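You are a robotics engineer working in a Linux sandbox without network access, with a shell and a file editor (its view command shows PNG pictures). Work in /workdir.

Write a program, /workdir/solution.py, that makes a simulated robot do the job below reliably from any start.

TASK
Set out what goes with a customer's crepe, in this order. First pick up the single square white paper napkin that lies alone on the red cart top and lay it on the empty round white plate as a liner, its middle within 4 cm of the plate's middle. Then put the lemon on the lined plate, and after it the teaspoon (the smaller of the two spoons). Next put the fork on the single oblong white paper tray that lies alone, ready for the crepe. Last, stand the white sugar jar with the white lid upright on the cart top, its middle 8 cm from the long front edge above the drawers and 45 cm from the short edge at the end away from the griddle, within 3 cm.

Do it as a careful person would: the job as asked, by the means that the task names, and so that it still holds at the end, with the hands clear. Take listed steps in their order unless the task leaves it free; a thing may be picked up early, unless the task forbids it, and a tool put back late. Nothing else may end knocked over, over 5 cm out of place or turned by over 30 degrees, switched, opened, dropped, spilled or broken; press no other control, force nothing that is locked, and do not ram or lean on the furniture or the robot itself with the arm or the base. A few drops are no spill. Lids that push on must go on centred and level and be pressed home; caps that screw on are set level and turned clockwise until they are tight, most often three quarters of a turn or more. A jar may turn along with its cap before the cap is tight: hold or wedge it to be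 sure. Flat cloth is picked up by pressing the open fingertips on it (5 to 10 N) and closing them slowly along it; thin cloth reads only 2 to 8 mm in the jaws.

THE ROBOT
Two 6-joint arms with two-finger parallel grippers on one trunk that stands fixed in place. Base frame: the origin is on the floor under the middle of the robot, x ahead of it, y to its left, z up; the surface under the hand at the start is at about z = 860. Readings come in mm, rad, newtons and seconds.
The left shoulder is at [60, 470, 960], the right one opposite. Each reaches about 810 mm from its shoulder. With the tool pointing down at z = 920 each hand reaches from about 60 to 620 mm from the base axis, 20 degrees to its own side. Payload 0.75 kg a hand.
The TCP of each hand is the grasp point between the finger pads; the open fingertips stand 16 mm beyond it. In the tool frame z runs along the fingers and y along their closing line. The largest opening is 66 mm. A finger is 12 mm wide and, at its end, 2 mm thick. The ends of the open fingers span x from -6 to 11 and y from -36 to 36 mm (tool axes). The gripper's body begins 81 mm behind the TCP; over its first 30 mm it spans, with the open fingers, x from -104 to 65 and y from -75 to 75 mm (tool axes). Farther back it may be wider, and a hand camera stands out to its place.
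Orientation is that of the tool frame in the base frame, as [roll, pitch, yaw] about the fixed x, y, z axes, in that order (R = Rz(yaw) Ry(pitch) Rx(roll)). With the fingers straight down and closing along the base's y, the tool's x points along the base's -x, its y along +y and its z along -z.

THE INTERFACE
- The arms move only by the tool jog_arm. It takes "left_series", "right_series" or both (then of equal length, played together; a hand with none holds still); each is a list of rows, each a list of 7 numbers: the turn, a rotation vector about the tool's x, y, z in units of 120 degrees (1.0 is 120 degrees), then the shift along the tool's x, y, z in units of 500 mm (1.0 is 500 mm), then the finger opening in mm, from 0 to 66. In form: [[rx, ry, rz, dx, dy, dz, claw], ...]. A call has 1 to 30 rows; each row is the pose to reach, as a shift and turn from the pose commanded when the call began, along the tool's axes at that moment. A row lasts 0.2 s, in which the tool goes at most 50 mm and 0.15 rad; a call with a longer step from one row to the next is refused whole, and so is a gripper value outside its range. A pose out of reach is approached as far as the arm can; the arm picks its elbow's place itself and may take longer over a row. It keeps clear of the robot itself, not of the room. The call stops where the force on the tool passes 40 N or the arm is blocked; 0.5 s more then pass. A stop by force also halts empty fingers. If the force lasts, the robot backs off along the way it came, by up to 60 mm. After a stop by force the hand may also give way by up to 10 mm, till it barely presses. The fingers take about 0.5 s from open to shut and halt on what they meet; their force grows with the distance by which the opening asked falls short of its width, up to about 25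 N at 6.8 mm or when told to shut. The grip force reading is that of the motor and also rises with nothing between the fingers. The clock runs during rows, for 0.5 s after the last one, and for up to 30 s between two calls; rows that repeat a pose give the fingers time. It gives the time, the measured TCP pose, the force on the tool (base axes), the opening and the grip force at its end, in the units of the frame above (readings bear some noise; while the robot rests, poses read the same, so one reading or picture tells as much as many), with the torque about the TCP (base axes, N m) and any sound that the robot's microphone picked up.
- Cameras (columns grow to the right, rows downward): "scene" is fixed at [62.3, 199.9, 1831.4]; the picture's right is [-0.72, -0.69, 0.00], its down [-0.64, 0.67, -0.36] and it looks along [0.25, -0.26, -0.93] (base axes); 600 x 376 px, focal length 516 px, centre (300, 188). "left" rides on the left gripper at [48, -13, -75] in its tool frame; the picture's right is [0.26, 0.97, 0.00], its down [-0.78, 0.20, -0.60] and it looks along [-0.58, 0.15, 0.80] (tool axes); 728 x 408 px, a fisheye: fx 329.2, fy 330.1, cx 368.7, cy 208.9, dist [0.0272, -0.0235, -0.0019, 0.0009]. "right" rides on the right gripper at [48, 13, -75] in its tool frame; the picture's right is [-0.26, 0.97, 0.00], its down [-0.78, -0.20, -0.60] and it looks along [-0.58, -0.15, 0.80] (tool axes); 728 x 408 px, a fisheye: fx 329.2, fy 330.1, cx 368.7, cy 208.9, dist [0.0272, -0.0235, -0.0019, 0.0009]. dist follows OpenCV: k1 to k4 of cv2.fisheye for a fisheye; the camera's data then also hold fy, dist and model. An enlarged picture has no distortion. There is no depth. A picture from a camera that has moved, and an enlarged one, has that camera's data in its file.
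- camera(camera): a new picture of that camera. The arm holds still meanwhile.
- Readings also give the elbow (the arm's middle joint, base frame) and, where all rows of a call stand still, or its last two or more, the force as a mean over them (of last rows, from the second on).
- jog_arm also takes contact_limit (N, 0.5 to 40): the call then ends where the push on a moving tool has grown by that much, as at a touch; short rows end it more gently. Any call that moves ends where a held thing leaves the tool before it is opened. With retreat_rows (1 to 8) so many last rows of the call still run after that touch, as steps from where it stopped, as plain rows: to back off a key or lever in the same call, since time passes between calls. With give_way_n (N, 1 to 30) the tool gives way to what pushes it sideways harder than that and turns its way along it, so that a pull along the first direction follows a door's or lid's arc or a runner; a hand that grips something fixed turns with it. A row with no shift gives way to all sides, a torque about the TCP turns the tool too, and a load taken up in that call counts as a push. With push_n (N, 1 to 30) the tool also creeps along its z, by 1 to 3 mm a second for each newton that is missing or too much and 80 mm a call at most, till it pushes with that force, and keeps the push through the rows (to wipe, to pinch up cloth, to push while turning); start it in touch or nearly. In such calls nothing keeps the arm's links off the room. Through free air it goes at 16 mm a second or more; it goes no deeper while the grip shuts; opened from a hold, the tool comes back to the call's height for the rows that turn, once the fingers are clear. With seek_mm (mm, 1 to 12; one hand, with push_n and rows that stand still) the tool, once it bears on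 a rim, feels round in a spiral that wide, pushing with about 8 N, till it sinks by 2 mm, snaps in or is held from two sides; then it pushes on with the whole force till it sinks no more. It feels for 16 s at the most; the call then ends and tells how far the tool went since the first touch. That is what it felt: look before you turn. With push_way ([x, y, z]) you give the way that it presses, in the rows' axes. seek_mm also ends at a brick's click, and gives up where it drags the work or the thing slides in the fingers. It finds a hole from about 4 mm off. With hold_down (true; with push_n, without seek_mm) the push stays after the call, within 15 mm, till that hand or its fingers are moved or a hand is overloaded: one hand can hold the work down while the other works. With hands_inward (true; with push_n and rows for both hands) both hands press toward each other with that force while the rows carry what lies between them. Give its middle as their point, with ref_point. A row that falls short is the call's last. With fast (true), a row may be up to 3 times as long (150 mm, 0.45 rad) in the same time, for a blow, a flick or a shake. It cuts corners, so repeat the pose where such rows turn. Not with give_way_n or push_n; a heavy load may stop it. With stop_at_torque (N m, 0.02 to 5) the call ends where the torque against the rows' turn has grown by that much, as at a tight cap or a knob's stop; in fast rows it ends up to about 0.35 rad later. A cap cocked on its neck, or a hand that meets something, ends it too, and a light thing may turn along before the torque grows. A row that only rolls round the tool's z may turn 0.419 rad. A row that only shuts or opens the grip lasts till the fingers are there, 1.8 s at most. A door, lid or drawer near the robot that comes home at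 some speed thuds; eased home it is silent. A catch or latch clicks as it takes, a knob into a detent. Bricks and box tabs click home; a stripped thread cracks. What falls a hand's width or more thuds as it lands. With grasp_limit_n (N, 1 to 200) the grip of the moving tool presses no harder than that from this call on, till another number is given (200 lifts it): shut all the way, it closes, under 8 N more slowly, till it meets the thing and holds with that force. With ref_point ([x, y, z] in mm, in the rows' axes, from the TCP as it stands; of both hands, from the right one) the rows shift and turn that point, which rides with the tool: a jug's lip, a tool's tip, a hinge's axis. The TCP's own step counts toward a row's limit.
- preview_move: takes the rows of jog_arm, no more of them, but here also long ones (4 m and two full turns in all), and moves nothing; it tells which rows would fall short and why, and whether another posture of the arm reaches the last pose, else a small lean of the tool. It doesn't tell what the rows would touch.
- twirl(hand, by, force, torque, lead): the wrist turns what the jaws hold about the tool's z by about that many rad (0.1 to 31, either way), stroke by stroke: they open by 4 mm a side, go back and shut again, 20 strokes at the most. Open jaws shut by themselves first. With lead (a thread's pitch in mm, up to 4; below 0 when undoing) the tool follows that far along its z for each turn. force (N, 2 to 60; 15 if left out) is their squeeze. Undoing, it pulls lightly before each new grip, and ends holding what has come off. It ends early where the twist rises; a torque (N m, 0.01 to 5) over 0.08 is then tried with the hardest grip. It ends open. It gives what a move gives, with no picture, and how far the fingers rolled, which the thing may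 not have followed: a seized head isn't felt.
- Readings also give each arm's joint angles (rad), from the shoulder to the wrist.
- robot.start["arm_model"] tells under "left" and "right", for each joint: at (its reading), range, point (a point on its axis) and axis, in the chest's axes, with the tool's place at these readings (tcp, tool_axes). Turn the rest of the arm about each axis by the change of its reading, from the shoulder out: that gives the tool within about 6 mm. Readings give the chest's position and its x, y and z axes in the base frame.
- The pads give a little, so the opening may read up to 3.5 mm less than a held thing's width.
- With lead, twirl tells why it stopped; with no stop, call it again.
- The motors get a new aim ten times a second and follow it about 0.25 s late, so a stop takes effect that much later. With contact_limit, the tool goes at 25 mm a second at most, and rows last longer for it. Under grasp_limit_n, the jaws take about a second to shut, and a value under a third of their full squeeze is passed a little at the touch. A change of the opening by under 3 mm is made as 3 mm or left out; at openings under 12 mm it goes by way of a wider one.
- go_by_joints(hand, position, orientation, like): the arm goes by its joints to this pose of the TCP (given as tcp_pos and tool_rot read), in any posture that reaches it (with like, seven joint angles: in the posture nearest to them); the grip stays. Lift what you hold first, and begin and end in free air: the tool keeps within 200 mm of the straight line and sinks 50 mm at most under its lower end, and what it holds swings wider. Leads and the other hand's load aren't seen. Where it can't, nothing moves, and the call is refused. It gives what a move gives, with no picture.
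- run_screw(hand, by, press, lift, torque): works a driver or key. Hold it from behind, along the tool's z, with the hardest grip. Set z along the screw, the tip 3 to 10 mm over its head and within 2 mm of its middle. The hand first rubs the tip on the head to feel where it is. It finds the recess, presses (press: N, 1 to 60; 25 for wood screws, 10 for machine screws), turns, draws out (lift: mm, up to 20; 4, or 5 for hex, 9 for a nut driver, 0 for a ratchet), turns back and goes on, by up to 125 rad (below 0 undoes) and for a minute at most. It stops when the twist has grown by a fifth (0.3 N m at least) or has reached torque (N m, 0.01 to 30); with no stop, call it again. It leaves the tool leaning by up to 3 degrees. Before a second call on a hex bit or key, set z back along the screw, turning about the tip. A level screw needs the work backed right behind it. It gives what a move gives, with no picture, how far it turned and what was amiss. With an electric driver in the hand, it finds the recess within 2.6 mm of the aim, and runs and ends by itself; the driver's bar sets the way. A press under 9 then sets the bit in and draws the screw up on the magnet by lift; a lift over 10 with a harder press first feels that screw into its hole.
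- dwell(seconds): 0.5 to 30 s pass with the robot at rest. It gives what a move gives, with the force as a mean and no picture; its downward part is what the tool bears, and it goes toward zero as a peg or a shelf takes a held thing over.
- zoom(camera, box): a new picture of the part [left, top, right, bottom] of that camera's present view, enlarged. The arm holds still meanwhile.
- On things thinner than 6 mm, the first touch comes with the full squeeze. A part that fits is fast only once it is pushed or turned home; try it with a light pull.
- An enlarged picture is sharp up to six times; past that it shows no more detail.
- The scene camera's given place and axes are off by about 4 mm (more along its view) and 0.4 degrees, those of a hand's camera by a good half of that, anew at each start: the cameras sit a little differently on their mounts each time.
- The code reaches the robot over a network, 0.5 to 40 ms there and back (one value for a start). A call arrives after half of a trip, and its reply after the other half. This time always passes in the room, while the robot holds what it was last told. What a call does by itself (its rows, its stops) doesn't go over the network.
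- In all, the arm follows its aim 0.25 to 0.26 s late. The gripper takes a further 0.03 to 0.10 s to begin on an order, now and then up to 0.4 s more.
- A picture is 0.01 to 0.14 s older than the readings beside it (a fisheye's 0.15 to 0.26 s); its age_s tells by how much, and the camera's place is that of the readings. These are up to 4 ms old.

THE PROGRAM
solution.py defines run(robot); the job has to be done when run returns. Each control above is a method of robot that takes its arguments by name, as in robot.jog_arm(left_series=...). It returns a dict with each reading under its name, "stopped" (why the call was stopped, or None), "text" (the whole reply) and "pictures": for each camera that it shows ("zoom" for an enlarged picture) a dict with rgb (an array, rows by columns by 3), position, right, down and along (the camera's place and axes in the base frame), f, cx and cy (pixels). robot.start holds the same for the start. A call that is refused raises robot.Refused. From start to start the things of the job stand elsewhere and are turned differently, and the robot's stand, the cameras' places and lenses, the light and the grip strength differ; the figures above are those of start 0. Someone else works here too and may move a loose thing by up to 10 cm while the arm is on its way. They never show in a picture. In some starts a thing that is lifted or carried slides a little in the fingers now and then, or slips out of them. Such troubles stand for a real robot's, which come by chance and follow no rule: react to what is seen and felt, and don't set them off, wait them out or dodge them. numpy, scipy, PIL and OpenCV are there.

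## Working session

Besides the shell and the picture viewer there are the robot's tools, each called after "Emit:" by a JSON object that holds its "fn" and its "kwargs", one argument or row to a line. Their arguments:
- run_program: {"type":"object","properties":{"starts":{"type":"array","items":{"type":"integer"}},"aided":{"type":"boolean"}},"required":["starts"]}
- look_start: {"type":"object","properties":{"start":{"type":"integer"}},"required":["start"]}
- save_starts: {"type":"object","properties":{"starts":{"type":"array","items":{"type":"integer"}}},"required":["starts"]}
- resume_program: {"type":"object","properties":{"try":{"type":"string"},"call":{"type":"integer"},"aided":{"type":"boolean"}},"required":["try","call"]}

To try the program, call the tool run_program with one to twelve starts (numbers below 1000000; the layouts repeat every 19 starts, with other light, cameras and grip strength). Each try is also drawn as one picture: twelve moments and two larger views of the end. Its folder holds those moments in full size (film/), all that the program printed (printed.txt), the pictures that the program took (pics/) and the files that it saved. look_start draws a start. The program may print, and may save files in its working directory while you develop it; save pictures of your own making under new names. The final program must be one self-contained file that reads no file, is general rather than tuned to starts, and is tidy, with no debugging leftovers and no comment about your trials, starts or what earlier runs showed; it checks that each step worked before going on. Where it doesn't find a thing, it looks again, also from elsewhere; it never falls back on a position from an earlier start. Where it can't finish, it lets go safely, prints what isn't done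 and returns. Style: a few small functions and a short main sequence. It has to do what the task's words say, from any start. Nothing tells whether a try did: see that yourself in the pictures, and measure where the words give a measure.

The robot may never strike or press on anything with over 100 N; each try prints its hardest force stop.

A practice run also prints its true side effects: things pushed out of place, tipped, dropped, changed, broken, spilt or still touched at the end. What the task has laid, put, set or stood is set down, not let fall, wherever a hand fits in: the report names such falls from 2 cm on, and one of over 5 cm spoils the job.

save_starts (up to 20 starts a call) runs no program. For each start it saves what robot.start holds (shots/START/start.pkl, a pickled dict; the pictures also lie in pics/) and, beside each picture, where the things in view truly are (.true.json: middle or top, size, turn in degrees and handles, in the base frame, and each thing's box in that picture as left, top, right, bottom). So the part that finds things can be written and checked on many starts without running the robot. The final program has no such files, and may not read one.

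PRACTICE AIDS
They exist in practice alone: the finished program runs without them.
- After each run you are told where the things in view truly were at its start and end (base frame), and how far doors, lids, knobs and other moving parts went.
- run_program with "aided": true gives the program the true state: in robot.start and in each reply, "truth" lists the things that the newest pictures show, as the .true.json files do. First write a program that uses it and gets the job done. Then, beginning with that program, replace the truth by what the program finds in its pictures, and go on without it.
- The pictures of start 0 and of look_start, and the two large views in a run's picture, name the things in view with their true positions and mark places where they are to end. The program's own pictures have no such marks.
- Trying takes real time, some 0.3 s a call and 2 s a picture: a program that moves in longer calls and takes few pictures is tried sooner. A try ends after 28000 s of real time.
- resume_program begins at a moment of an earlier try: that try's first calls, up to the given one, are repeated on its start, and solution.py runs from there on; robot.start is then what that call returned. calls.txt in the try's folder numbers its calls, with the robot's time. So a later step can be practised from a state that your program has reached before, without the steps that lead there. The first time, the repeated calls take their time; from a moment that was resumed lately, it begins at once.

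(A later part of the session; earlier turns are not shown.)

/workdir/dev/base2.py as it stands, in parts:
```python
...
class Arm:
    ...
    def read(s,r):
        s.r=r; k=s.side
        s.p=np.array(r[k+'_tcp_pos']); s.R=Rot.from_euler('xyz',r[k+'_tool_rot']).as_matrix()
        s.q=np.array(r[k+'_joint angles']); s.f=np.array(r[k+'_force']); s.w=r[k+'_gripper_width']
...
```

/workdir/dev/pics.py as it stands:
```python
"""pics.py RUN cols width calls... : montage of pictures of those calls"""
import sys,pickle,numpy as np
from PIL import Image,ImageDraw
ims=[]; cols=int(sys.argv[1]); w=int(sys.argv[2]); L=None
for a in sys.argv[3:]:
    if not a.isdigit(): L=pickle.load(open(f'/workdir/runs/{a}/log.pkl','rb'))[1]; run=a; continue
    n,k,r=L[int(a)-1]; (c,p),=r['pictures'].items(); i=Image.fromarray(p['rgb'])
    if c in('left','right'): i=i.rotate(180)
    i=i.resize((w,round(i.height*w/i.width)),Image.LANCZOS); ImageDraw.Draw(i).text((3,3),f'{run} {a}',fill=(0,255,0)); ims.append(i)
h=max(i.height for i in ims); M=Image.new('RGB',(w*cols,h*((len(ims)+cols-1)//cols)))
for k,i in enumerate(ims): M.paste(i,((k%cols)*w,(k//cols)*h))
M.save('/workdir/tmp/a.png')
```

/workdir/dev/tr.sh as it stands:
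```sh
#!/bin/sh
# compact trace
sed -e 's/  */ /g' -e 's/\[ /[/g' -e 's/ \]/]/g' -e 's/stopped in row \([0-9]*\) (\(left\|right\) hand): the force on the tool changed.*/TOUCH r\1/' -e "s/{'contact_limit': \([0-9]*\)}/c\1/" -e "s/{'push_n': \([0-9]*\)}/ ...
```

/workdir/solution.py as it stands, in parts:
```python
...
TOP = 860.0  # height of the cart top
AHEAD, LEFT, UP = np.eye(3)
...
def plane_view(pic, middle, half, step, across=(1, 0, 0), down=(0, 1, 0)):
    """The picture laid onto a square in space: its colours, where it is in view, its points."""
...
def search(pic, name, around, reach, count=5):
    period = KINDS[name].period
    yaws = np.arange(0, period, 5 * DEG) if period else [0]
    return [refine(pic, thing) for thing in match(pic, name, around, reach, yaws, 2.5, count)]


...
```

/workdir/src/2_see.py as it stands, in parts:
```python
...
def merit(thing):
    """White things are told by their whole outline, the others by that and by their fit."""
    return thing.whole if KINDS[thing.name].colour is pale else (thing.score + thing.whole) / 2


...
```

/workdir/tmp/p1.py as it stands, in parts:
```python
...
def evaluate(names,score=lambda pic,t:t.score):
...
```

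```bash
cd /workdir && grep -h "SHUT" runs/011_*/trace.txt | tr '\n' ' '; echo; for s in 4 5 8 9 10 17; do echo "== $s"; grep -E "creased|rivals|TROUBLE|AROUND" runs/011_start$s/trace.txt | sed -e 's/  */ /g' | cut -c1-130; done
```

```text
SHUT 0.0 SHUT 0.0 SHUT 0.0 SHUT 0.0 SHUT 0.0 SHUT 0.0 SHUT 0.0 SHUT 0.0 SHUT 0.0 SHUT 0.0 SHUT 0.0 SHUT 0.0 
== 4
 creased [128. 122.] area 11220.0 shade 0.887
 rivals [480. 306.5 866. ] tea 0.14 0.07; tab 0.09 0.00; for 0.10 0.00;
 rivals [537.5 66. 860. ] tea 0.80 0.93; tab 0.38 0.08; for 0.47 0.00;
TROUBLE the fingers do not hold the teaspoon
 rivals [480. 306.5 866. ] tea 0.14 0.07; tab 0.09 0.00; for 0.10 0.00;
 rivals [545. 62.5 860. ] tea 0.76 0.96; tab 0.38 0.09; for 0.45 0.00;
 rivals [479. 306.5 866. ] tea 0.79 0.96; tab 0.37 0.30; for 0.46 0.56;
 rivals [270. 97.5 862. ] tea 0.32 0.07; tab 0.39 -0.05; for 0.47 -0.15;
 rivals [370. 97.5 860. ] tea 0.65 0.00; tab 0.61 0.65; for 0.78 0.92;
 rivals [270. 97.5 862. ] tea 0.52 -0.20; tab 0.48 0.56; for 0.62 0.72;
== 5
 creased [130. 136.] area 14720.0 shade 0.900
 rivals [477.5 205. 866. ] tea 0.18 0.13; tab 0.11 0.00; for 0.11 0.06;
 rivals [589. -41.5 860. ] tea 0.76 0.90; tab 0.38 0.00; for 0.45 0.00;
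 rivals [477.5 205. 866. ] tea 0.69 0.53; tab 0.40 0.47; for 0.50 0.65;
 rivals [266.5 -3.5 862. ] tea 0.37 0.07; tab 0.37 0.00; for 0.42 0.00;
 rivals [367.5 -3.5 860. ] tea 0.62 0.00; tab 0.61 0.61; for 0.75 0.93;
 rivals [266.5 -2.5 862. ] tea 0.55 0.01; tab 0.52 0.55; for 0.63 0.70;
== 8
 creased [112.3 151.4] area 13250.0 shade 0.914
 rivals [479. 304. 866.] tea 0.15 0.00; tab 0.11 0.00; for 0.11 0.00;
 rivals [669.5 102.5 860. ] tea 0.86 0.99; tab 0.41 0.00; for 0.50 0.00;
 rivals [479. 304. 866.] tea 0.63 0.34; tab 0.40 0.38; for 0.44 0.37;
 rivals [491.5 266.5 860. ] tea 0.64 0.35; tab 0.40 0.43; for 0.45 0.36;
 rivals [193.5 118.5 860. ] tea 0.49 0.00; tab 0.49 0.00; for 0.53 -0.01;
 rivals [371. 98.5 860. ] tea 0.67 0.00; tab 0.61 0.31; for 0.81 0.95;
 rivals [192.5 290.5 860. ] tea 0.43 0.00; tab 0.48 0.00; for 0.51 0.00;
 rivals [192.5 259.5 860. ] tea 0.44 0.00; tab 0.48 0.00; for 0.52 0.00;
AROUND plate 479,304,0 0.96; teasp 498,259,226 0.53; fork 690,6,356 0.48;
 rivals [271. 95. 862.] tea 0.32 0.04; tab 0.47 0.03; for 0.55 0.00;
 rivals [687.5 5.5 860. ] tea 0.61 0.00; tab 0.81 0.98; for 0.64 0.41;
 rivals [371. 98. 860.] tea 0.67 0.00; tab 0.61 0.58; for 0.81 0.90;
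TROUBLE the left hand was stopped: stopped in row 7 (left hand): the held thing left the tool; the commanded pose is now the measu
 rivals [271. 94. 862.] tea 0.57 0.00; tab 0.44 0.39; for 0.61 0.64;
== 9
 creased [130. 140.] area 14166.0 shade 0.909
 rivals [476. 253.5 866. ] tea 0.09 0.04; tab 0.08 0.05; for 0.07 0.00;
 rivals [605. 27.5 860. ] tea 0.84 0.92; tab 0.41 0.00; for 0.50 0.00;
 rivals [476. 253.5 866. ] tea 0.77 0.95; tab 0.38 0.26; for 0.47 0.44;
 rivals [270. 41.5 862. ] tea 0.33 0.07; tab 0.42 0.00; for 0.48 0.00;
 rivals [370. 44. 860.] tea 0.65 0.00; tab 0.60 0.64; for 0.80 0.95;
TROUBLE the fingers do not hold the fork
 rivals [270. 41.5 862. ] tea 0.33 0.08; tab 0.42 0.00; for 0.48 0.01;
 rivals [376.5 -14. 860. ] tea 0.64 -0.04; tab 0.60 0.62; for 0.79 0.93;
TROUBLE the tray is not where it was
 rivals [227.5 66. 862. ] tea 0.37 0.00; tab 0.34 0.00; for 0.35 0.00;
 rivals [381.5 -13.5 860. ] tea 0.65 0.06; tab 0.60 0.62; for 0.79 0.94;
 rivals [228.5 67. 862. ] tea 0.61 -0.02; tab 0.54 0.62; for 0.66 0.66;
== 10
 creased [127.5 139.6] area 13746.0 shade 0.897
 rivals [473.5 215. 866. ] tea 0.12 0.00; tab 0.07 0.00; for 0.10 0.02;
 rivals [603.5 -1. 860. ] tea 0.82 0.94; tab 0.38 0.00; for 0.47 0.00;
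TROUBLE the left hand was stopped: stopped in row 4 (left hand): the held thing left the tool; the commanded pose is now the measu
 rivals [473.5 215. 866. ] tea 0.12 0.00; tab 0.07 0.00; for 0.10 0.02;
 rivals [596.5 6.5 860. ] tea 0.82 0.90; tab 0.38 0.00; for 0.48 0.00;
TROUBLE the fingers do not hold the teaspoon
 rivals [473.5 215. 866. ] tea 0.12 0.00; tab 0.07 0.00; for 0.10 0.03;
 rivals [545. 5. 860.] tea 0.83 0.97; tab 0.38 0.00; for 0.49 0.00;
 rivals [473.5 215. 866. ] tea 0.67 0.79; tab 0.36 0.17; for 0.38 0.46;
 rivals [265. 2.5 862. ] tea 0.32 0.00; tab 0.42 0.01; for 0.48 -0.02;
 rivals [366. 4. 860.] tea 0.66 0.00; tab 0.61 0.67; for 0.81 0.96;
 rivals [265. 3.5 862. ] tea 0.59 0.00; tab 0.52 0.62; for 0.67 0.81;
== 17
 creased [ 83. 135.6] area 5212.0 shade 0.969
 creased [106.3 131.9] area 7584.0 shade 0.957
 creased [106. 110.] area 7838.0 shade 0.886
 rivals [526. 316. 866.] tea 0.16 0.04; tab 0.11 0.10; for 0.12 0.09;
 rivals [646. 116. 860.] tea 0.84 0.96; tab 0.43 0.00; for 0.50 0.00;
 rivals [526. 316. 866.] tea 0.69 0.77; tab 0.39 0.06; for 0.44 -0.00;
 rivals [316.5 104. 862. ] tea 0.34 0.09; tab 0.24 0.08; for 0.25 0.00;
 rivals [741.5 16. 860. ] tea 0.53 0.00; tab 0.77 0.92; for 0.58 0.30;
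 rivals [418.5 105.5 860. ] tea 0.63 0.00; tab 0.59 0.60; for 0.77 0.87;
TROUBLE the fingers do not hold the fork
 rivals [316.5 104. 862. ] tea 0.34 0.09; tab 0.24 0.08; for 0.25 0.00;
 rivals [420. 27.5 860. ] tea 0.63 0.00; tab 0.58 0.59; for 0.76 0.91;
AROUND plate 526,316,0 0.51; platt 668,-192,0 0.27; tray 318,104,91 0.51; jar 498,-44,0 0.45; teasp 707,14,177 0.44; table 858,240
```

```bash
cd /workdir && sh dev/tr.sh runs/011_start17/trace.txt 150 | sed -n '/STEP napkin/,/STEP lemon/p' | sed -e "s/{'push_n': \([0-9]*\).*/p\1/" | head -70
```

```text
STEP napkin
 plan cost 0.00
8 21.3 l [332.7 334. 1054.8] F [-10.4 3.7 -4.7] w 66.0 0.1 q [102 0 89 28] 
 high err [-7.8 9.1 3.2] [-2.3 3. -1.4]
10 22.8 l [346. 324.5 978.6] F [2.2 0.1 6.2] w 66.0 0.1 q [113 -3 71 34] 
 closer napkin [336. 336. 860.] [0. 0. 0.] 0 0.64 0.21 err [-7.1 10. 3.1] [-2.1 2.8 -0.4]
12 24.5 l [346.4 325.2 916.5] F [0.8 -0.6 6.4] w 32.0 0.1 q [120 -4 59 33] 
13 26.0 l [341.6 327.9 887.8] F [1.2 -2.7 6.4] w 32.0 0.0 q [124 -4 53 33] 
14 28.0 l [343.7 326.8 877.1] F [-1.3 -0.8 15.1] w 32.0 0.0 q [125 -4 51 33] p7
 bare napkin 0.000
16 32.8 l [343.5 327.7 877.3] F [-2.6 1.6 12.] w 1.7 28.1 q [125 -4 51 34] p7
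 grasp off [1.2 1.7 1.3]
 plan cost 0.00
17 35.0 l [338. 329.5 943.2] F [1. 0.2 -9.9] w 1.7 28.1 q [118 -4 67 32] 
18 36.1 l [342.1 325.4 961.4] F [0.3 -1.6 -8.6] w 1.7 28.4 q [116 -3 68 31] 
19 38.4 l [532.7 302.7 975.4] F [-19.6 7.2 -5.5] w 1.7 28.5 q [68 -3 82 13] 
20 39.4 l [534.8 306.9 963.1] F [-0.7 -0.1 3.8] w 1.7 28.2 q [67 -3 82 12] 
 over err [-5.4 11.9 1.2] [-2.9 2.7 -0.8]
22 41.7 l [532.5 305.4 897.] F [2.8 -0.9 5.2] w 1.7 28.1 q [76 -4 71 14] 
 bare plate 0.000
24 43.8 l [534.8 304.4 883.3] F [11.6 -4.3 17.] w 1.7 28.7 q [77 -4 68 15] p7
25 47.1 l [535.6 305.5 883.3] F [-6.4 3.6 7.9] w 42.2 0.1 q [77 -4 68 15] p7
 put off [4.4 1.8 1.3]
26 48.6 l [528.4 307.1 894.4] F [-6.4 3.6 -6.] w 42.2 0.1 q [75 -4 73 14] 
27 50.2 l [531.1 305.8 950.5] F [-0.2 0.3 -8.] w 42.2 0.1 q [66 -4 84 14] 
28 51.7 l [465.6 326.1 1064.5] F [17.6 -5.3 4.3] w 42.2 0.0 q [72 -3 93 14] 
29 54.6 l [40.8 224.3 1118.7] F [2.4 8.6 -8.9] w 66.0 0.1 q [98 -4 104 11] 
SURVEY plate 526,316,0 0.72; platt 669,-194,0 0.93; tray 316,104,91 0.33; jar 498,-45,0 0.77; lemon 494,91,162 0.83; teasp 646,116,177 0.76; table 739
 creased [83. 135.6] area 5212.0 shade 0.969
FOUND Thing(name='napkin', place=array([518., 282., 866.]), yaw=1.3578579555154309, score=1, whole=0) off 35
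STEP napkin
 plan cost 0.00
31 67.8 l [449.6 294.8 1058.2] F [-15. 6.7 -8.5] w 66.0 0.0 q [73 -3 93 103] 
 high err [-6. 11. 2.4] [-3.3 2.7 -0.6]
33 69.5 l [522.9 269.1 980.8] F [-18.5 8.5 -3.7] w 66.0 0.0 q [62 -4 87 104] 
 closer napkin [518. 282. 866.] [0. 0. 0.] 0 1.00 0.00 err [-6.3 9.4 2.] [-2.8 2.8 -0.6]
35 71.1 l [530.1 273.3 927.8] F [2.8 -2. 4.7] w 32.0 0.1 q [69 -4 77 104] 
36 72.0 l [525.5 274.7 918.3] F [6.4 -2.6 4.9] w 32.0 0.0 q [71 -4 76 104] 
37 73.3 l [524.7 270.8 896.6] F [3. -1.4 6.4] w 32.0 0.0 q [74 -4 72 104] 
38 75.3 l [525.2 269.9 883.2] F [9.3 -4. 13.1] w 32.3 0.5 q [76 -4 69 104] p7
 bare napkin 0.000
40 80.8 l [525.8 268.9 883.2] F [-0.5 0. 13.3] w 1.7 33.2 q [76 -4 69 104] p7
 grasp off [1.6 -5.5 1.2]
 plan cost 0.00
41 82.9 l [519.6 275. 934.2] F [-1.3 -0.9 -8.] w 1.7 32.9 q [67 -3 82 103] 
42 84.2 l [523.4 275. 969.3] F [-0.6 -1.1 -8.1] w 1.7 32.8 q [65 -3 84 103] 
43 85.3 l [535.2 306.7 970.1] F [21.9 -8. 3.3] w 1.7 32.6 q [66 -3 83 99] 
 over err [-5.6 6.9 0.4] [-2.1 2.6 -0.7]
45 87.8 l [535. 308.2 910.9] F [2.5 -1.5 4.8] w 1.7 33.3 q [77 -3 70 99] 
46 89.0 l [531.8 310.2 894.4] F [1.8 0. 3.1] w 1.7 33.5 q [77 -3 70 99] 
 bare plate 0.000
48 91.0 l [532.9 310. 883.] F [7.6 -1.8 15.6] w 1.7 32.2 q [78 -3 68 99] p7
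49 94.2 l [533.1 309.7 883.5] F [-0.7 0.9 9.7] w 41.5 0.2 q [78 -3 68 99] p7
 put off [1.8 0.5 1.5]
50 95.7 l [528.4 311.4 895.7] F [-6.3 2.4 -5.3] w 41.8 0.0 q [75 -3 73 99] 
51 97.0 l [529.4 310.7 949.] F [-0.5 0.9 -7.9] w 41.8 0.0 q [68 -3 83 99] 
52 98.5 l [466.3 330.7 1065.6] F [17.6 -5.9 5.6] w 41.8 0.0 q [74 -3 91 98] 
53 103.7 l [40.5 227.9 1120.3] F [2.8 8.6 -9.5] w 64.9 0.2 q [99 -5 103 12] 
SURVEY plate 526,316,0 0.72; platt 669,-194,0 0.93; tray 316,104,91 0.34; jar 498,-45,0 0.77; lemon 494,91,162 0.83; teasp 646,116,177 0.76; table 739
 creased [106.3 131.9] area 7584.0 shade 0.957
FOUND Thing(name='napkin', place=array([508., 340., 866.]), yaw=0.9224643402220742, score=1, whole=0) off 30
STEP napkin
 plan cost 0.00
55 115.9 l [464.2 340.3 1054.8] F [-16.1 4.2 -7.9] w 64.9 0.0 q [75 -2 91 71] 
 high err [-6.6 6.4 2.8] [-2.4 2.8 -0.8]
57 117.4 l [515.9 333.4 983.3] F [-17. 4.9 -4.4] w 64.9 0.1 q [73 -3 83 72] 
 closer napkin [508. 340. 866.] [0. 0. 0.] 0 1.00 0.00 err [-6.4 6.8 1.7] [-2.2 3. -0.8]
59 119.1 l [517. 333.1 924.8] F [3.4 -0.5 6.2] w 32.3 0.1 q [81 -3 71 72] 
60 120.6 l [516.7 333.1 891.3] F [0.4 -0.1 4.6] w 32.3 0.0 q [85 -3 66 73] 
61 123.0 l [518.3 332.2 883.5] F [8.7 -2.1 14.2] w 31.6 0.1 q [86 -3 64 73] p7
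```

```bash
cd /workdir && grep -E "SURVEY|AROUND|STEP|FOUND" runs/011_start17/trace.txt | tail -12 | sed -e 's/  */ /g' | cut -c1-220
cat > tmp/p9.py <<'EOF'
import pickle,sys,glob
src=open('solution.py').read().split('# ---- development only')[0]; note=lambda *a:0; exec(src)
acc=[];D=[]
for run in sorted(glob.glob('runs/009_*')+glob.glob('runs/011_*')):
    L=pickle.load(open(f'{run}/log.pkl','rb'))[1]
    S=[r['pictures']['scene'] for n,k,r in L if n=='camera' and k['camera']=='scene']
    a,b=S[:2]; A=np.array((450,80,TOP))
    pa=max(search(a,'plate',A,450),key=merit); pb=max(search(b,'plate',A,450),key=merit)
    va=plane_view(a,pa.place-UP*11,105,1.2)[0].astype(np.float32); vb=plane_view(b,pb.place-UP*11,105,1.2)[0].astype(np.float32)
    d=cv2.GaussianBlur(vb-va,(0,0),1.5)
    acc.append(np.vstack([vb,np.clip(128+5*d,0,255)]).astype(np.uint8))
cv2.imwrite('tmp/a.png',np.hstack(acc)[...,::-1])
EOF
python tmp/p9.py
```

```text
FOUND Thing(name='fork', place=array([418.5, 105.5, 870. ]), yaw=np.float64(4.71238898038469), score=np.float32(0.765404), whole=0.8727133274078369) off 102
STEP fork
SURVEY plate 526,316,0 0.72; platt 669,-194,0 0.93; tray 316,104,91 0.33; jar 498,-45,0 0.77; lemon 523,339,178 0.84; teasp 545,274,231 0.65; table 739,16,1 0.80; fork 420,28,271 0.46; [ 250.2 -547.8 860. ]
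FOUND Thing(name='fork', place=array([420. , 26.5, 870. ]), yaw=np.float64(4.729842272904633), score=np.float32(0.7612466), whole=0.908348560333252) off 129
STEP fork
SURVEY plate 526,316,0 0.72; platt 669,-194,0 0.93; jar 498,-45,0 0.77; lemon 523,339,177 0.85; teasp 545,274,231 0.65; table 739,16,1 0.80; [ 250.2 -547.8 860. ]
AROUND plate 526,316,0 0.51; platt 668,-192,0 0.27; tray 318,104,91 0.51; jar 498,-44,0 0.45; teasp 707,14,177 0.44; table 858,240,8 0.45; fork 314,108,271 0.58;
FOUND Thing(name='fork', place=array([314. , 108.5, 872. ]), yaw=np.float64(4.729842272904633), score=np.float32(0.6808503), whole=0.4841419458389282) off 6
FOUND Thing(name='jar', place=array([ 498.5, -45. , 1006. ]), yaw=0, score=np.float32(0.7177204), whole=0.7736706733703613) off 180
STEP jar
SURVEY plate 526,316,0 0.72; platt 669,-194,0 0.94; jar 324,-98,0 0.79; lemon 523,339,177 0.84; teasp 545,274,231 0.65; table 739,16,1 0.80; [ 250.2 -547.8 860. ]
FOUND Thing(name='jar', place=array([ 324. , -98.5, 1006. ]), yaw=0, score=np.float32(0.68872494), whole=0.7894526720046997) off 3
```

View /workdir/tmp/a.png

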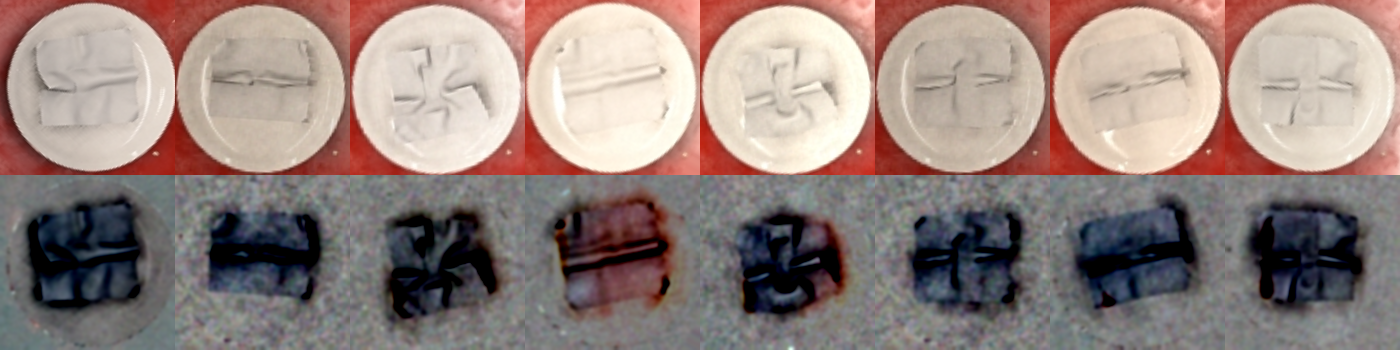

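```bash
cd /workdir && for s in 4 10 8; do sed -n '/STEP napkin/,/STEP lemon/p' runs/011_start$s/trace.txt | grep "camera': 'left" | cut -d' ' -f1 | tr '\n' ' '; echo; done; ls runs/011_start4/film | head -20; python dev/pics.py 3 480 $(for s in 4 10 8; do echo 011_start$s; sed -n '/STEP napkin/,/STEP lemon/p' runs/011_start$s/trace.txt | grep "camera': 'left" | cut -d' ' -f1 | tail -3; done)
```

```text
9 11 15 21 23 
9 11 15 21 24 
9 11 15 21 24 
00_0s.png
01_12s.png
02_38s.png
03_54s.png
04_76s.png
05_97s.png
06_118s.png
07_144s.png
08_171s.png
09_193s.png
10_240s.png
11_261s.png
```

View /workdir/tmp/a.png

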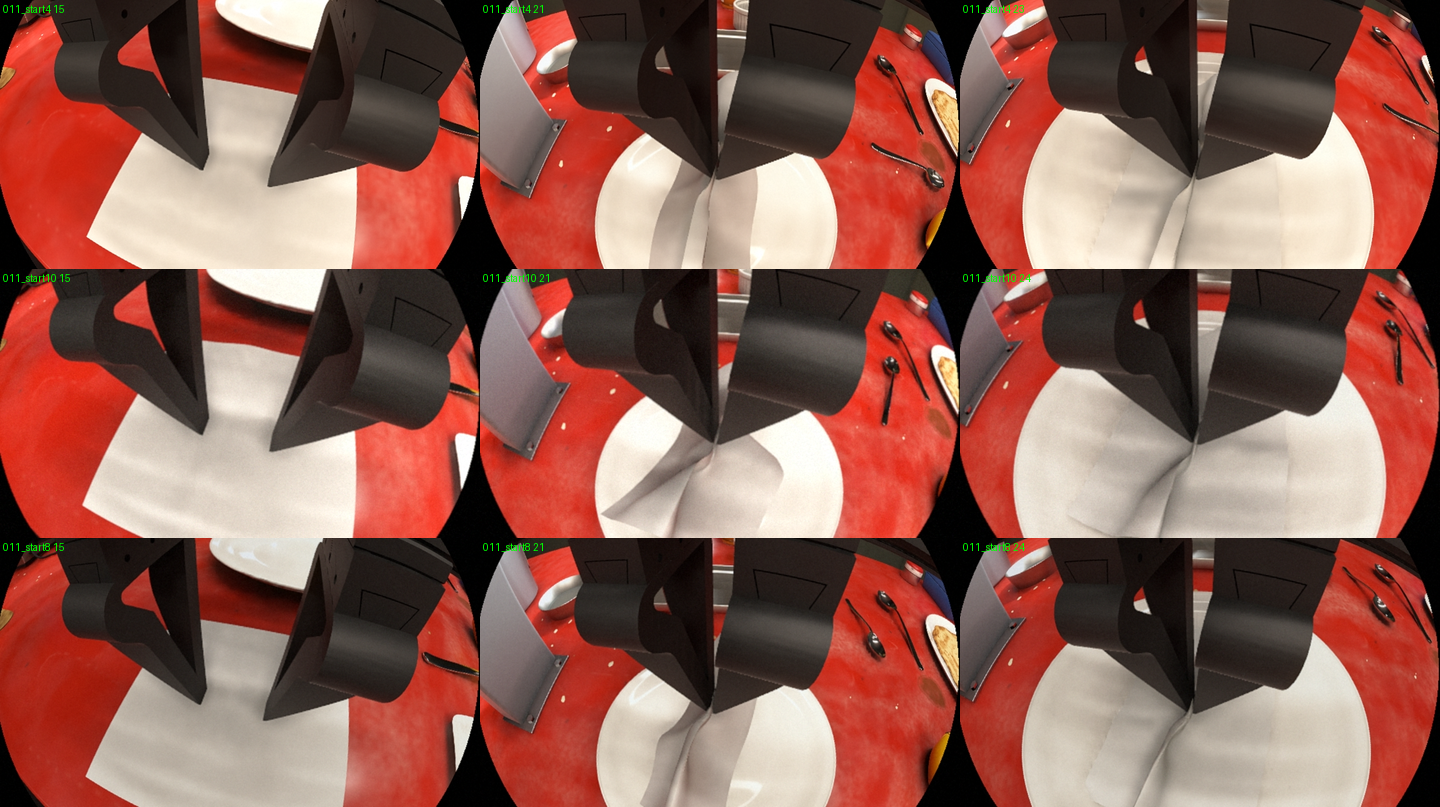

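```bash
cd /workdir && cat > tmp/p12.py <<'EOF'
import pickle,sys,glob,re
import numpy as np
np.set_printoptions(precision=0,suppress=True)
for run in sorted(glob.glob('runs/%s_*'%sys.argv[1])):
    st,L=pickle.load(open(f'{run}/log.pkl','rb'))
    T={t['name']:np.array(t['centre']) for n,k,r in L if n=='camera' and k['camera']=='scene' for t in r['truth']}
    tr=open(run+'/trace.txt').read(); last=[l for l in tr.split('\n') if l.startswith('SURVEY')][-1]
    g=lambda n:np.array([float(x) for x in re.search(n+r' (-?\d+),(-?\d+)',last).groups()]) if n in last else np.zeros(2)
    corner=np.array([float(x) for x in re.search(r'\[(.*)\]',last).group(1).split()])[:2]
    d=T['side plate'][:2]-[480,210]; d=np.round(d/50)*50
    print(run,'plate',g('plate')-T['side plate'][:2],'tray',g('tray')-T['paper tray'][:2],'corner',corner-d-[200,-650],'jar seen-true',g('jar')-T['sugar jar'][:2],'jar true-goal',T['sugar jar'][:2]-d-[280,-200],re.findall('put off.*',tr)[-1])
EOF
python tmp/p12.py 011; cat > tmp/p13.py <<'EOF'
note=lambda *a:0
exec(open('tmp/p1.py').read())
evaluate(['tray','napkin','plate','jar'],lambda p,t:merit(t))
EOF
python tmp/p13.py
```

```text
tray good [0.08 0.16 0.35] bad [0.06 0.13 0.19] worst [(24, -0.12, 0.08), (30, -0.09, 0.09), (13, 0.07, 0.16), (8, 0.02, 0.03), (38, 0.17, 0.18), (28, 0.09, 0.08), (16, 0.16, 0.1)]
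napkin good [-0.    0.21  0.76] bad [0.02 0.09 0.23] worst [(26, -1.0, 0.23), (31, -0.14, 0.02), (29, -0.07, 0.08), (38, -0.03, -0.01), (30, 0.01, 0.01), (13, 0.07, 0.01), (39, 0.11, 0.04)]
plate good [0.43 0.65 0.74] bad [0.09 0.18 0.25] worst [(0, 0.01, 0.08), (22, 0.15, 0.21), (29, 0.3, 0.09), (35, 0.31, 0.08), (34, 0.54, 0.16), (19, 0.46, 0.08), (39, 0.47, 0.03)]
jar good [0.37 0.58 0.71] bad [0.05 0.35 0.39] worst [(34, -1.0, 0.37), (0, -1.0, 0.35), (26, 0.32, 0.32), (22, 0.31, 0.27), (3, 0.38, 0.16), (14, 0.57, 0.35), (30, 0.5, 0.21)]Traceback (most recent call last):
  File "/workdir/tmp/p12.py", line 6, in <module>
    T={t['name']:np.array(t['centre']) for n,k,r in L if n=='camera' and k['camera']=='scene' for t in r['truth']}
                          ~^^^^^^^^^^
KeyError: 'centre'
```

```bash
cd /workdir && sed -i "s/for t in r\['truth'\]}/for t in r['truth'] if 'centre' in t}/" tmp/p12.py && python tmp/p12.py 011
```

```text
runs/011_start10 plate [-6.  5.] tray [-5.  4.] corner [1. 6.] jar seen-true [-3.  2.] jar true-goal [-5.  0.] put off [ 0.3 -1.7  9.4]
runs/011_start17 plate [-4.  6.] tray [-320. -100.] corner [0. 2.] jar seen-true [-2.  5.] jar true-goal [-4. -3.] put off [-0.9  0.3  2.3]
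runs/011_start4 plate [-1. -4.] tray [ 0. -3.] corner [-2. -4.] jar seen-true [ 0. -3.] jar true-goal [-12.  -7.] put off [-2.  -0.4  3.7]
runs/011_start5 plate [-2. -5.] tray [-4. -2.] corner [-9. -2.] jar seen-true [-4. -3.] jar true-goal [-7. -1.] put off [-1.5  0.9 13.8]
runs/011_start8 plate [-1. -6.] tray [ 1. -6.] corner [2. 0.] jar seen-true [ 1. -3.] jar true-goal [-9. -3.] put off [-2.1 -0.4  1.7]
runs/011_start9 plate [-4. -6.] tray [-1. -7.] corner [ 7. -4.] jar seen-true [ 2. -5.] jar true-goal [-11.  -7.] put off [-0.5  0.1  9. ]
```

```bash
cd /workdir && cat > dev/st.sh <<'EOF'
#!/bin/sh
# st.sh RUN STEP [nlines]: trace of the tries of one step
sh /workdir/dev/tr.sh /workdir/runs/$1/trace.txt 400 | awk -v s="STEP $2" '/^STEP/{on=($0==s)} on' | grep -v -E "^SURVEY|rivals|plan cost|^FOUND" | sed -e "s/{'push_n': \([0-9]*\)[^}]*}/p\1/" -e 's/ q \[[^]]*\]//' -e 's/(left hand)//' -e 's/; the commanded.*//' | cut -c1-140 | head -${3:-200}
EOF
sh dev/st.sh 011_start5 jar; sh dev/st.sh 011_start10 teaspoon 42
```

```text
STEP jar
119 199.3 r [430.9 -276.7 1056.] F [-18. -1.5 -7.4] w 66.0 0.0 
 high err [-5.7 -4.1 -3.7] [-2.9 -2.1 5.2]
121 202.0 r [492.5 -236.2 972.] F [-19.5 -1.6 2.7] w 66.0 0.0 
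 closer jar [448.3 -152.6 1006.] [2.3 0.9 0.] 0 0.65 0.77 err [-5.7 -4.5 -4.9] [-1.7 -3.4 4.7]
123 203.6 r [482.8 -204. 964.5] F [4. -0.9 2.5] w 66.0 0.0 
124 204.5 r [480.3 -202.6 961.7] F [9.4 0.7 0.9] w 66.0 0.0 
 closer jar [448.3 -152.6 1006.] [0. 0. 0.] 0 0.94 0.77 err [-6.8 -3.7 -5.] [-1.4 -3.7 4.5]
126 205.8 r [472.7 -186.7 955.2] F [11.3 0.3 -0.1] w 66.0 0.0 
127 206.7 r [472.2 -186.3 953.9] F [15.8 1.9 -3.6] w 66.0 0.0 
128 207.6 r [472.4 -186.2 953.6] F [6. 0.8 -7.6] w 66.0 0.0 
129 208.5 r [472.6 -186.3 958.4] F [14.9 2.2 -8.8] w 66.0 0.1 
 closer jar [448.8 -152.4 1006.] [0.5 0.2 0.] 0 0.80 0.77 err [-7. -3.9 -6.3] [-1.3 -3.9 4.7]
131 210.3 r [456.1 -149.5 952.6] F [21.6 4.5 -7.5] w 66.0 0.1 
132 212.6 r [455.6 -149.2 953.] F [11.6 3.3 -1.] w 43.5 24.5 
 grasp off [-0.3 -0.7 1.]
133 213.8 r [455.8 -149.1 966.5] F [14.5 3.6 -8.7] w 43.5 24.4 
134 217.1 r [283.4 -197. 975.4] F [14.7 1.7 -9.3] w 43.5 24.7 
 over err [-8. -4.5 -5.7] [0.2 -4.1 5.2]
136 218.3 r [282. -197.1 966.5] F [11.6 1.9 -6.4] w 43.5 24.3 
137 220.2 r [281.7 -197.1 965.8] F [5. -1.1 3.4] w 43.5 24.5 p2 
138 221.2 r [281.6 -197.1 965.8] F [7.6 0.2 -4.4] w 43.5 24.7 
139 223.1 r [281.3 -197. 965.8] F [4.3 -0.6 -4.6] w 66.0 0.0 
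 put off [-1.5 0.9 13.8]
140 224.4 r [287. -214.4 967.1] F [-5.7 0.9 -6.5] w 66.0 0.0 
141 225.7 r [310.8 -265.9 979.9] F [-6.5 2.2 -4.2] w 66.0 0.1 
142 227.8 r [313.8 -270.1 1053.9] F [0.7 -1. -10.1] w 66.0 0.1 
143 229.9 r [44.1 -228.2 1120.9] F [1.1 -11.8 -12.2] w 66.0 0.1 
STEP teaspoon
61 112.1 l [367.2 179.3 1056.9] F [-10.7 10. -6.1] w 66.0 0.0 
 high err [-5.7 7.7 -2.9] [1.6 -0.4 -0.5]
63 114.6 l [534.6 37.1 950.7] F [-10. 10.9 0.8] w 66.0 0.0 
64 115.5 l [528.7 35.5 941.1] F [12.2 -11.4 3.2] w 66.0 0.1 
65 116.5 l [526.8 37.2 935.9] F [17.6 -18.4 -0.6] w 66.0 0.0 
66 117.5 l [525.3 37. 948.8] F [14.2 -13.9 -1.7] w 66.0 0.1 
 closer teaspoon [606.5 -1. 868.] [3. 0. 0.] 0 0.73 0.34 err [-5.1 5.2 -3.9] [1.1 -0.5 -0.5]
68 119.3 l [569.9 12.6 929.1] F [-21.5 20.8 -2.2] w 28.0 0.0 
69 120.4 l [572. 16.5 907.7] F [-20.2 19.2 -0.5] w 28.0 0.0 
70 121.8 l [584. 9.8 882.5] F [-18.5 17. 0.5] w 28.0 0.0 
72 123.8 l [586.4 7.3 879.3] F [-0.3 -0.6 9.1] w 27.8 0.0 p2 
73 125.0 l [584.8 4.6 879.] F [7.2 -11.2 8.8] w 6.2 20.9 
 grasp off [1.2 -4.8 6.7]
74 126.8 l [580.9 14.8 882.7] F [-10.8 10.2 -6.] w 6.2 20.8 
75 128.5 l [585.1 11.7 906.3] F [12.9 -11.6 2.8] w 0.0 16.3 ['stopped in row 4 : the held thing left the tool
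TROUBLE the left hand was stopped: stopped in row 4 : the held thing left the tool
76 130.2 l [584.1 12.8 904.7] F [-19.1 16.4 -3.7] w 22.5 0.0 
77 131.8 l [575.1 19.4 918.2] F [22.3 -20.4 -3.] w 22.5 0.1 
78 133.1 l [540.4 36.6 966.] F [20.1 -19.5 1.6] w 22.5 0.1 
79 135.3 l [376.4 183.6 1067.9] F [11.6 -12.7 4.8] w 22.5 0.1 
80 137.6 l [43.2 227.7 1118.7] F [0.9 2.4 -9.9] w 65.8 0.0 
STEP teaspoon
84 150.4 l [372.3 185.9 1062.] F [-11.5 10. -6.9] w 65.8 0.1 
 high err [-5.8 7.3 -3.2] [1.8 -0.6 -0.3]
86 153.0 l [533.2 50.3 954.2] F [-17.3 14.1 -1.] w 65.8 0.1 
 closer teaspoon [595. 10. 868.] [-1.5 3.5 0.] 0 0.79 0.74 err [-6. 6.5 -3.9] [1.4 -0.4 -0.1]
88 154.8 l [569.5 21.9 913.2] F [-23.9 19.5 -2.6] w 27.5 0.1 
89 156.3 l [579.5 15.6 892.8] F [-19.7 16. 4.5] w 27.5 0.4 
90 157.3 l [581.1 16.3 892.5] F [-20.5 17.7 5.4] w 27.8 0.4 
91 158.2 l [581.5 17.3 892.5] F [-11.9 10.4 9.7] w 27.5 0.0 
92 159.2 l [581.7 17.4 892.2] F [-0.6 2.3 14.4] w 27.5 0.0 
94 161.3 l [579.9 19. 892.2] F [-16.7 16.3 7.] w 27.5 0.5 p2 
95 162.4 l [575.5 17.5 880.] F [6. -5.5 9.4] w 0.0 16.3 
 grasp off [-2.2 0.1 5.7]
TROUBLE the fingers do not hold the teaspoon
96 165.6 l [574.2 16.3 881.1] F [-10.4 9.6 -1.5] w 22.5 0.1 
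97 167.2 l [564.5 25.9 880.9] F [23.9 -21.5 -2.2] w 22.5 0.0 
98 168.7 l [540.6 46.1 930.8] F [20.3 -18. -0.7] w 22.5 0.0 
99 171.1 l [378.5 185.5 1068.] F [13.2 -11. 4.3] w 22.5 0.0 
100 173.4 l [44.3 225. 1115.5] F [0.8 1. -9.1] w 66.0 0.1 
STEP teaspoon
```

```bash
cd /workdir && cat > dev/truth.py <<'EOF'
"""truth.py RUN name [from to]: where the thing truly was at each picture (changes only)"""
import sys,pickle,numpy as np
st,L=pickle.load(open(f'/workdir/runs/{sys.argv[1]}/log.pkl','rb')); last=None
a,b=(int(sys.argv[3]),int(sys.argv[4])) if len(sys.argv)>3 else (0,9999)
for i,(n,k,r) in enumerate(L,1):
    if n in('camera','zoom') and a<=i<=b:
        for t in r.get('truth',[]):
            if t['name']==sys.argv[2]:
                v=(t.get('centre'),{k:v for k,v in t.items() if k in('turn','yaw','tilt','turn_deg','yaw_deg','open')})
                if v!=last: print(i,*v,end='; ')
                last=v
print()
EOF
python dev/truth.py 011_start5 "sugar jar"; python dev/truth.py 011_start9 "sugar jar"; python dev/truth.py 011_start10 teaspoon;  python dev/truth.py 011_start4 teaspoon; python dev/truth.py 011_start8 fork; python dev/truth.py 011_start9 fork; python dev/truth.py 011_start9 "paper tray"; python dev/pics.py 2 640 011_start10 67 71 87 93
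```

```text
7 [450.0, -150.0, 928.0] {'yaw': -90.0, 'tilt': 0}; 135 [276.0, -201.0, 954.0] {'yaw': -90.0, 'tilt': 2}; 144 [273.0, -201.0, 928.0] {'yaw': -90.0, 'tilt': 0}; 
7 [450.0, -100.0, 928.0] {'yaw': -90.0, 'tilt': 0}; 187 [276.0, -155.0, 955.0] {'yaw': -89.0, 'tilt': 2}; 197 [269.0, -157.0, 928.0] {'yaw': -89.0, 'tilt': 0}; 
7 [608.0, -5.0, 867.0] {'yaw': -30.0, 'tilt': 0}; 81 [601.0, 2.0, 867.0] {'yaw': -29.0, 'tilt': 5}; 93 [556.0, 9.0, 867.0] {'yaw': -29.0, 'tilt': 9}; 101 [549.0, 1.0, 867.0] {'yaw': -24.0, 'tilt': 18}; 117 [488.0, 169.0, 913.0] {'yaw': 26.0, 'tilt': 20}; 120 [491.0, 171.0, 883.0] {'yaw': 26.0, 'tilt': 20}; 128 [488.0, 180.0, 876.0] {'yaw': 35.0, 'tilt': 19}; 
7 [538.0, 70.0, 867.0] {'yaw': -117.0, 'tilt': 0}; 74 [546.0, 65.0, 867.0] {'yaw': -110.0, 'tilt': 18}; 91 [452.0, 281.0, 908.0] {'yaw': -33.0, 'tilt': 18}; 94 [452.0, 284.0, 877.0] {'yaw': -33.0, 'tilt': 18}; 102 [453.0, 283.0, 876.0] {'yaw': -34.0, 'tilt': 18}; 
7 [370.0, 100.0, 871.0] {'yaw': -90.0, 'tilt': 0}; 116 [276.0, 109.0, 875.0] {'yaw': -85.0, 'tilt': 3}; 
7 [370.0, 50.0, 871.0] {'yaw': -90.0, 'tilt': 0}; 99 [378.0, -7.0, 871.0] {'yaw': -89.0, 'tilt': 0}; 107 [377.0, -7.0, 871.0] {'yaw': -88.0, 'tilt': 0}; 125 [273.0, 53.0, 892.0] {'yaw': -86.0, 'tilt': 19}; 128 [271.0, 54.0, 877.0] {'yaw': -89.0, 'tilt': 7}; 139 [382.0, -6.0, 871.0] {'yaw': -89.0, 'tilt': 0}; 160 [231.0, 72.0, 906.0] {'yaw': -113.0, 'tilt': 4}; 163 [228.0, 75.0, 882.0] {'yaw': -113.0, 'tilt': 3}; 171 [229.0, 75.0, 874.0] {'yaw': -113.0, 'tilt': 3}; 
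7 [270.0, 50.0, 864.0] {'yaw': 0.0, 'tilt': 0}; 125 [234.0, 69.0, 864.0] {'yaw': -22.0, 'tilt': 0}; 128 [231.0, 72.0, 864.0] {'yaw': -24.0, 'tilt': 0}; 139 [229.0, 74.0, 864.0] {'yaw': -26.0, 'tilt': 0}; 
```

View /workdir/tmp/a.png

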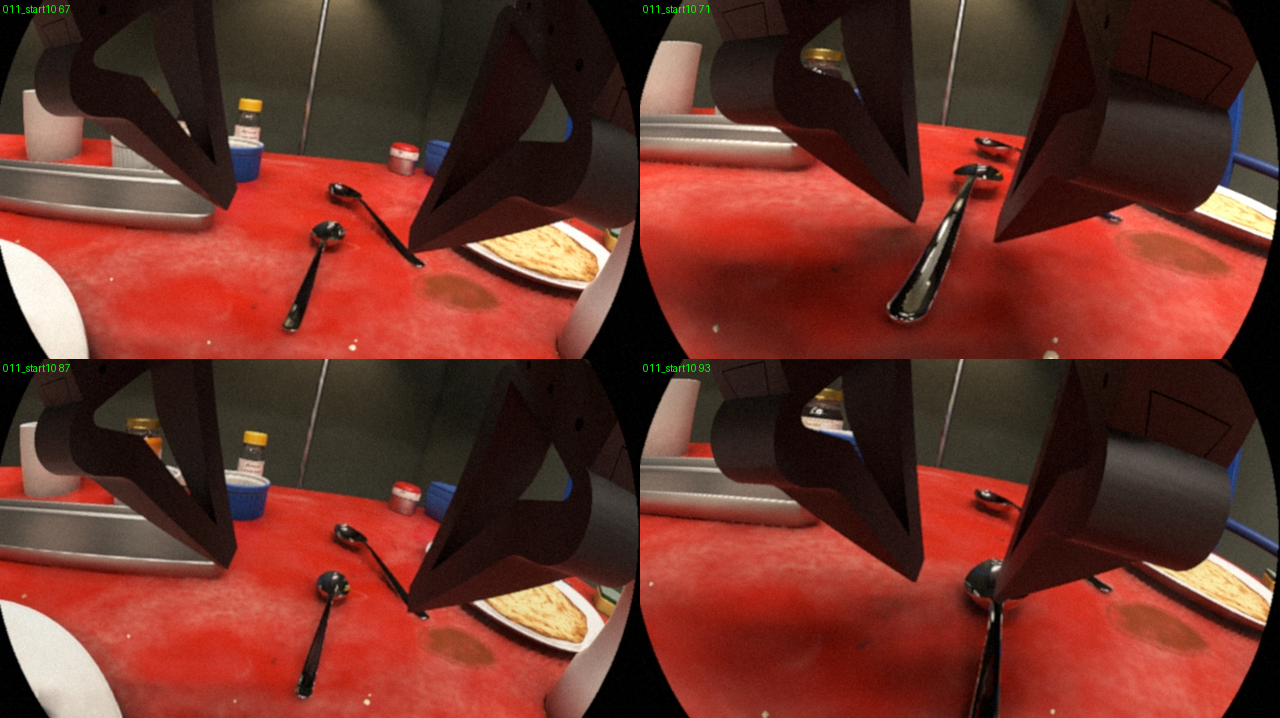

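```bash
cd /workdir && sh dev/st.sh 011_start9 fork | sed -n '16,42p'; sh dev/st.sh 011_start8 fork | head -18;  sh dev/st.sh 011_start4 teaspoon | head -12; grep -n "camera': 'left" runs/011_start8/trace.txt | cut -d: -f2 | cut -d' ' -f1 | tr '\n' ' '; grep -n "camera': 'left" runs/011_start4/trace.txt | cut -d: -f2 | cut -d' ' -f1 | tr '\n' ' '; python dev/pics.py 3 480 011_start9 119 125 128 160 163 011_start4 66
```

```text
106 179.8 l [42.2 229.3 1121.9] F [-0.6 -13. 7.2] w 65.5 0.1 
STEP fork
110 192.2 l [294.9 126.6 1063.7] F [-9.6 13.5 -8.1] w 65.5 0.1 
 high err [-3.6 0. 2.1] [-1.1 3.9 1.7]
112 194.3 l [369. 14.3 976.5] F [-11.1 19.4 -3.9] w 65.5 0.0 
 closer fork [376.5 -25.5 870.] [0. -11.5 0.] 0 0.55 0.30 err [-2.6 -1.5 1.9] [-0.8 3.8 1.8]
114 196.1 l [375.5 3.8 921.9] F [2.8 -4.2 7.] w 28.1 0.2 
115 197.1 l [374.6 7.7 912.5] F [1.7 -5.1 5.1] w 28.1 0.1 
116 198.4 l [377.3 5.7 890.9] F [-0.1 -1.2 5.3] w 28.1 0.0 
118 200.5 l [377.4 5.3 883.5] F [2. -5.3 6.3] w 28.1 0.1 p2 
119 201.6 l [377.4 5.4 883.2] F [0.8 -2.1 7.3] w 7.4 22.1 
 grasp off [1.4 -0.5 6.1]
120 202.9 l [374.5 8.9 893.4] F [-9.6 13.5 -5.7] w 7.4 22.7 
121 204.1 l [375.5 7.7 897.2] F [-3.7 4.8 -8.3] w 7.8 22.2 
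122 205.2 l [376.3 6. 905.8] F [1.5 -1.4 -7.1] w 7.4 22.2 
123 207.3 l [273.6 61.2 916.8] F [8.4 -18.4 -0.4] w 7.8 22.2 
124 208.3 l [269.3 64.4 912.2] F [5.4 -11.7 -2.] w 7.4 21.8 
 over err [-1.4 -1.2 2.1] [-0.6 3.7 3.6]
126 209.8 l [269.9 61.7 905.8] F [1.9 -3. 6.2] w 7.4 22.3 
127 210.9 l [268.2 64.8 891.1] F [1.7 -4.5 6.3] w 7.4 21.3 
 bare tray 0.189
129 211.9 l [266.6 69.4 893.8] F [-1.7 6.2 -6.] w 7.4 22.0 
130 214.1 l [375.2 4. 921.7] F [-15.5 22. -4.3] w 7.4 21.6 
131 215.2 l [377.7 2.2 895.2] F [2.7 -2. 5.] w 7.4 21.4 
132 216.9 l [377.6 2.3 888.2] F [-3.4 6. -3.4] w 0.0 16.8 p2 ['stopped in row 6 : the held thing left the tool
133 217.8 l [376.4 4. 889.6] F [-8.5 12. -5.3] w 0.0 16.5 
134 219.0 l [377. 3.3 889.9] F [6.3 -11.3 1.] w 21.8 0.0 
STEP fork
99 177.6 l [337.6 152.4 1056.7] F [-11. 12.2 -6.9] w 66.0 0.1 
 high err [-5.1 -0.1 4.5] [-0.4 0.7 -0.7]
101 179.4 l [379.6 101.2 976.3] F [0. 2. 1.2] w 66.0 0.1 
 closer fork [370.5 87.5 870.] [-0.5 -9. 0.] 0 0.66 0.29 err [-3.4 0.1 6.6] [-0.4 1. -0.4]
103 181.2 l [374.4 98.5 920.5] F [1.9 -1. 5.7] w 28.5 0.0 
104 182.8 l [373.3 99.8 886.2] F [1.8 -1.1 6.1] w 28.5 0.0 
106 184.8 l [373.7 99.4 877.9] F [1.4 -1.7 6.3] w 28.5 0.1 p2 
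107 185.9 l [374. 99.7 877.7] F [2.4 -1.4 8.9] w 6.5 31.1 
 grasp off [1. -0.5 1.7]
108 187.2 l [369.9 104. 888.2] F [-1.1 1.9 -7.2] w 6.5 30.6 
109 188.4 l [373.5 100.1 904.] F [1.6 0. -8.1] w 6.5 30.6 
110 190.9 l [274.7 99.8 913.9] F [1.9 -4.7 1.] w 0.0 22.2 ['stopped in row 7 : the held thing left the tool
TROUBLE the left hand was stopped: stopped in row 7 : the held thing left the tool
111 193.2 l [274.7 99.7 913.7] F [1.6 -4.1 2.3] w 22.0 0.0 
112 194.7 l [274.1 102.2 935.7] F [0.9 -1.5 -8.9] w 22.0 0.0 
113 196.2 l [274. 102.2 995.2] F [1.8 -1.4 -8.3] w 22.0 0.1 
114 197.4 l [271.2 105.3 1061.] F [1.2 -1.6 -6.8] w 22.0 0.0 
STEP teaspoon
59 110.0 l [396.5 220. 1057.9] F [-14.4 8. -7.7] w 65.9 0.1 
 high err [-1.6 -2.4 3.1] [-3.7 1. 2.4]
61 112.2 l [533.4 124.9 968.6] F [-19.5 11. -3.4] w 65.9 0.0 
 closer teaspoon [534.5 67.5 868.] [-3. 1.5 0.] 1 0.78 0.95 err [-2.1 -2.1 3.5] [-3.5 1.4 2.4]
63 113.9 l [544.2 101.7 918.2] F [-11.8 8.4 0.] w 28.1 0.3 
64 115.4 l [545.3 91.4 893.1] F [2.1 -0.8 6.2] w 28.1 0.1 
65 116.3 l [542.8 92.3 886.5] F [-11. 8. 0.5] w 28.1 0.1 
67 118.3 l [543. 92.3 878.9] F [3. -2.3 5.3] w 28.1 0.2 p2 
68 119.8 l [543.3 91.7 878.9] F [8.4 -6.6 3.7] w 0.0 22.0 ['stopped in row 2 : the held thing left the tool
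 grasp off [0.2 -1.8 0.3]
TROUBLE the fingers do not hold the teaspoon
9 11 15 21 24 33 35 37 40 46 49 61 63 66 74 77 93 100 102 105 9 11 15 21 23 32 34 37 39 45 48 60 62 66 78 80 84 91 94 107 109 113 119 122 Traceback (most recent call last):
  File "/workdir/dev/pics.py", line 7, in <module>
    n,k,r=L[int(a)-1]; (c,p),=r['pictures'].items(); i=Image.fromarray(p['rgb'])
                       ^^^^^^
ValueError: not enough values to unpack (expected 1, got 0)
```

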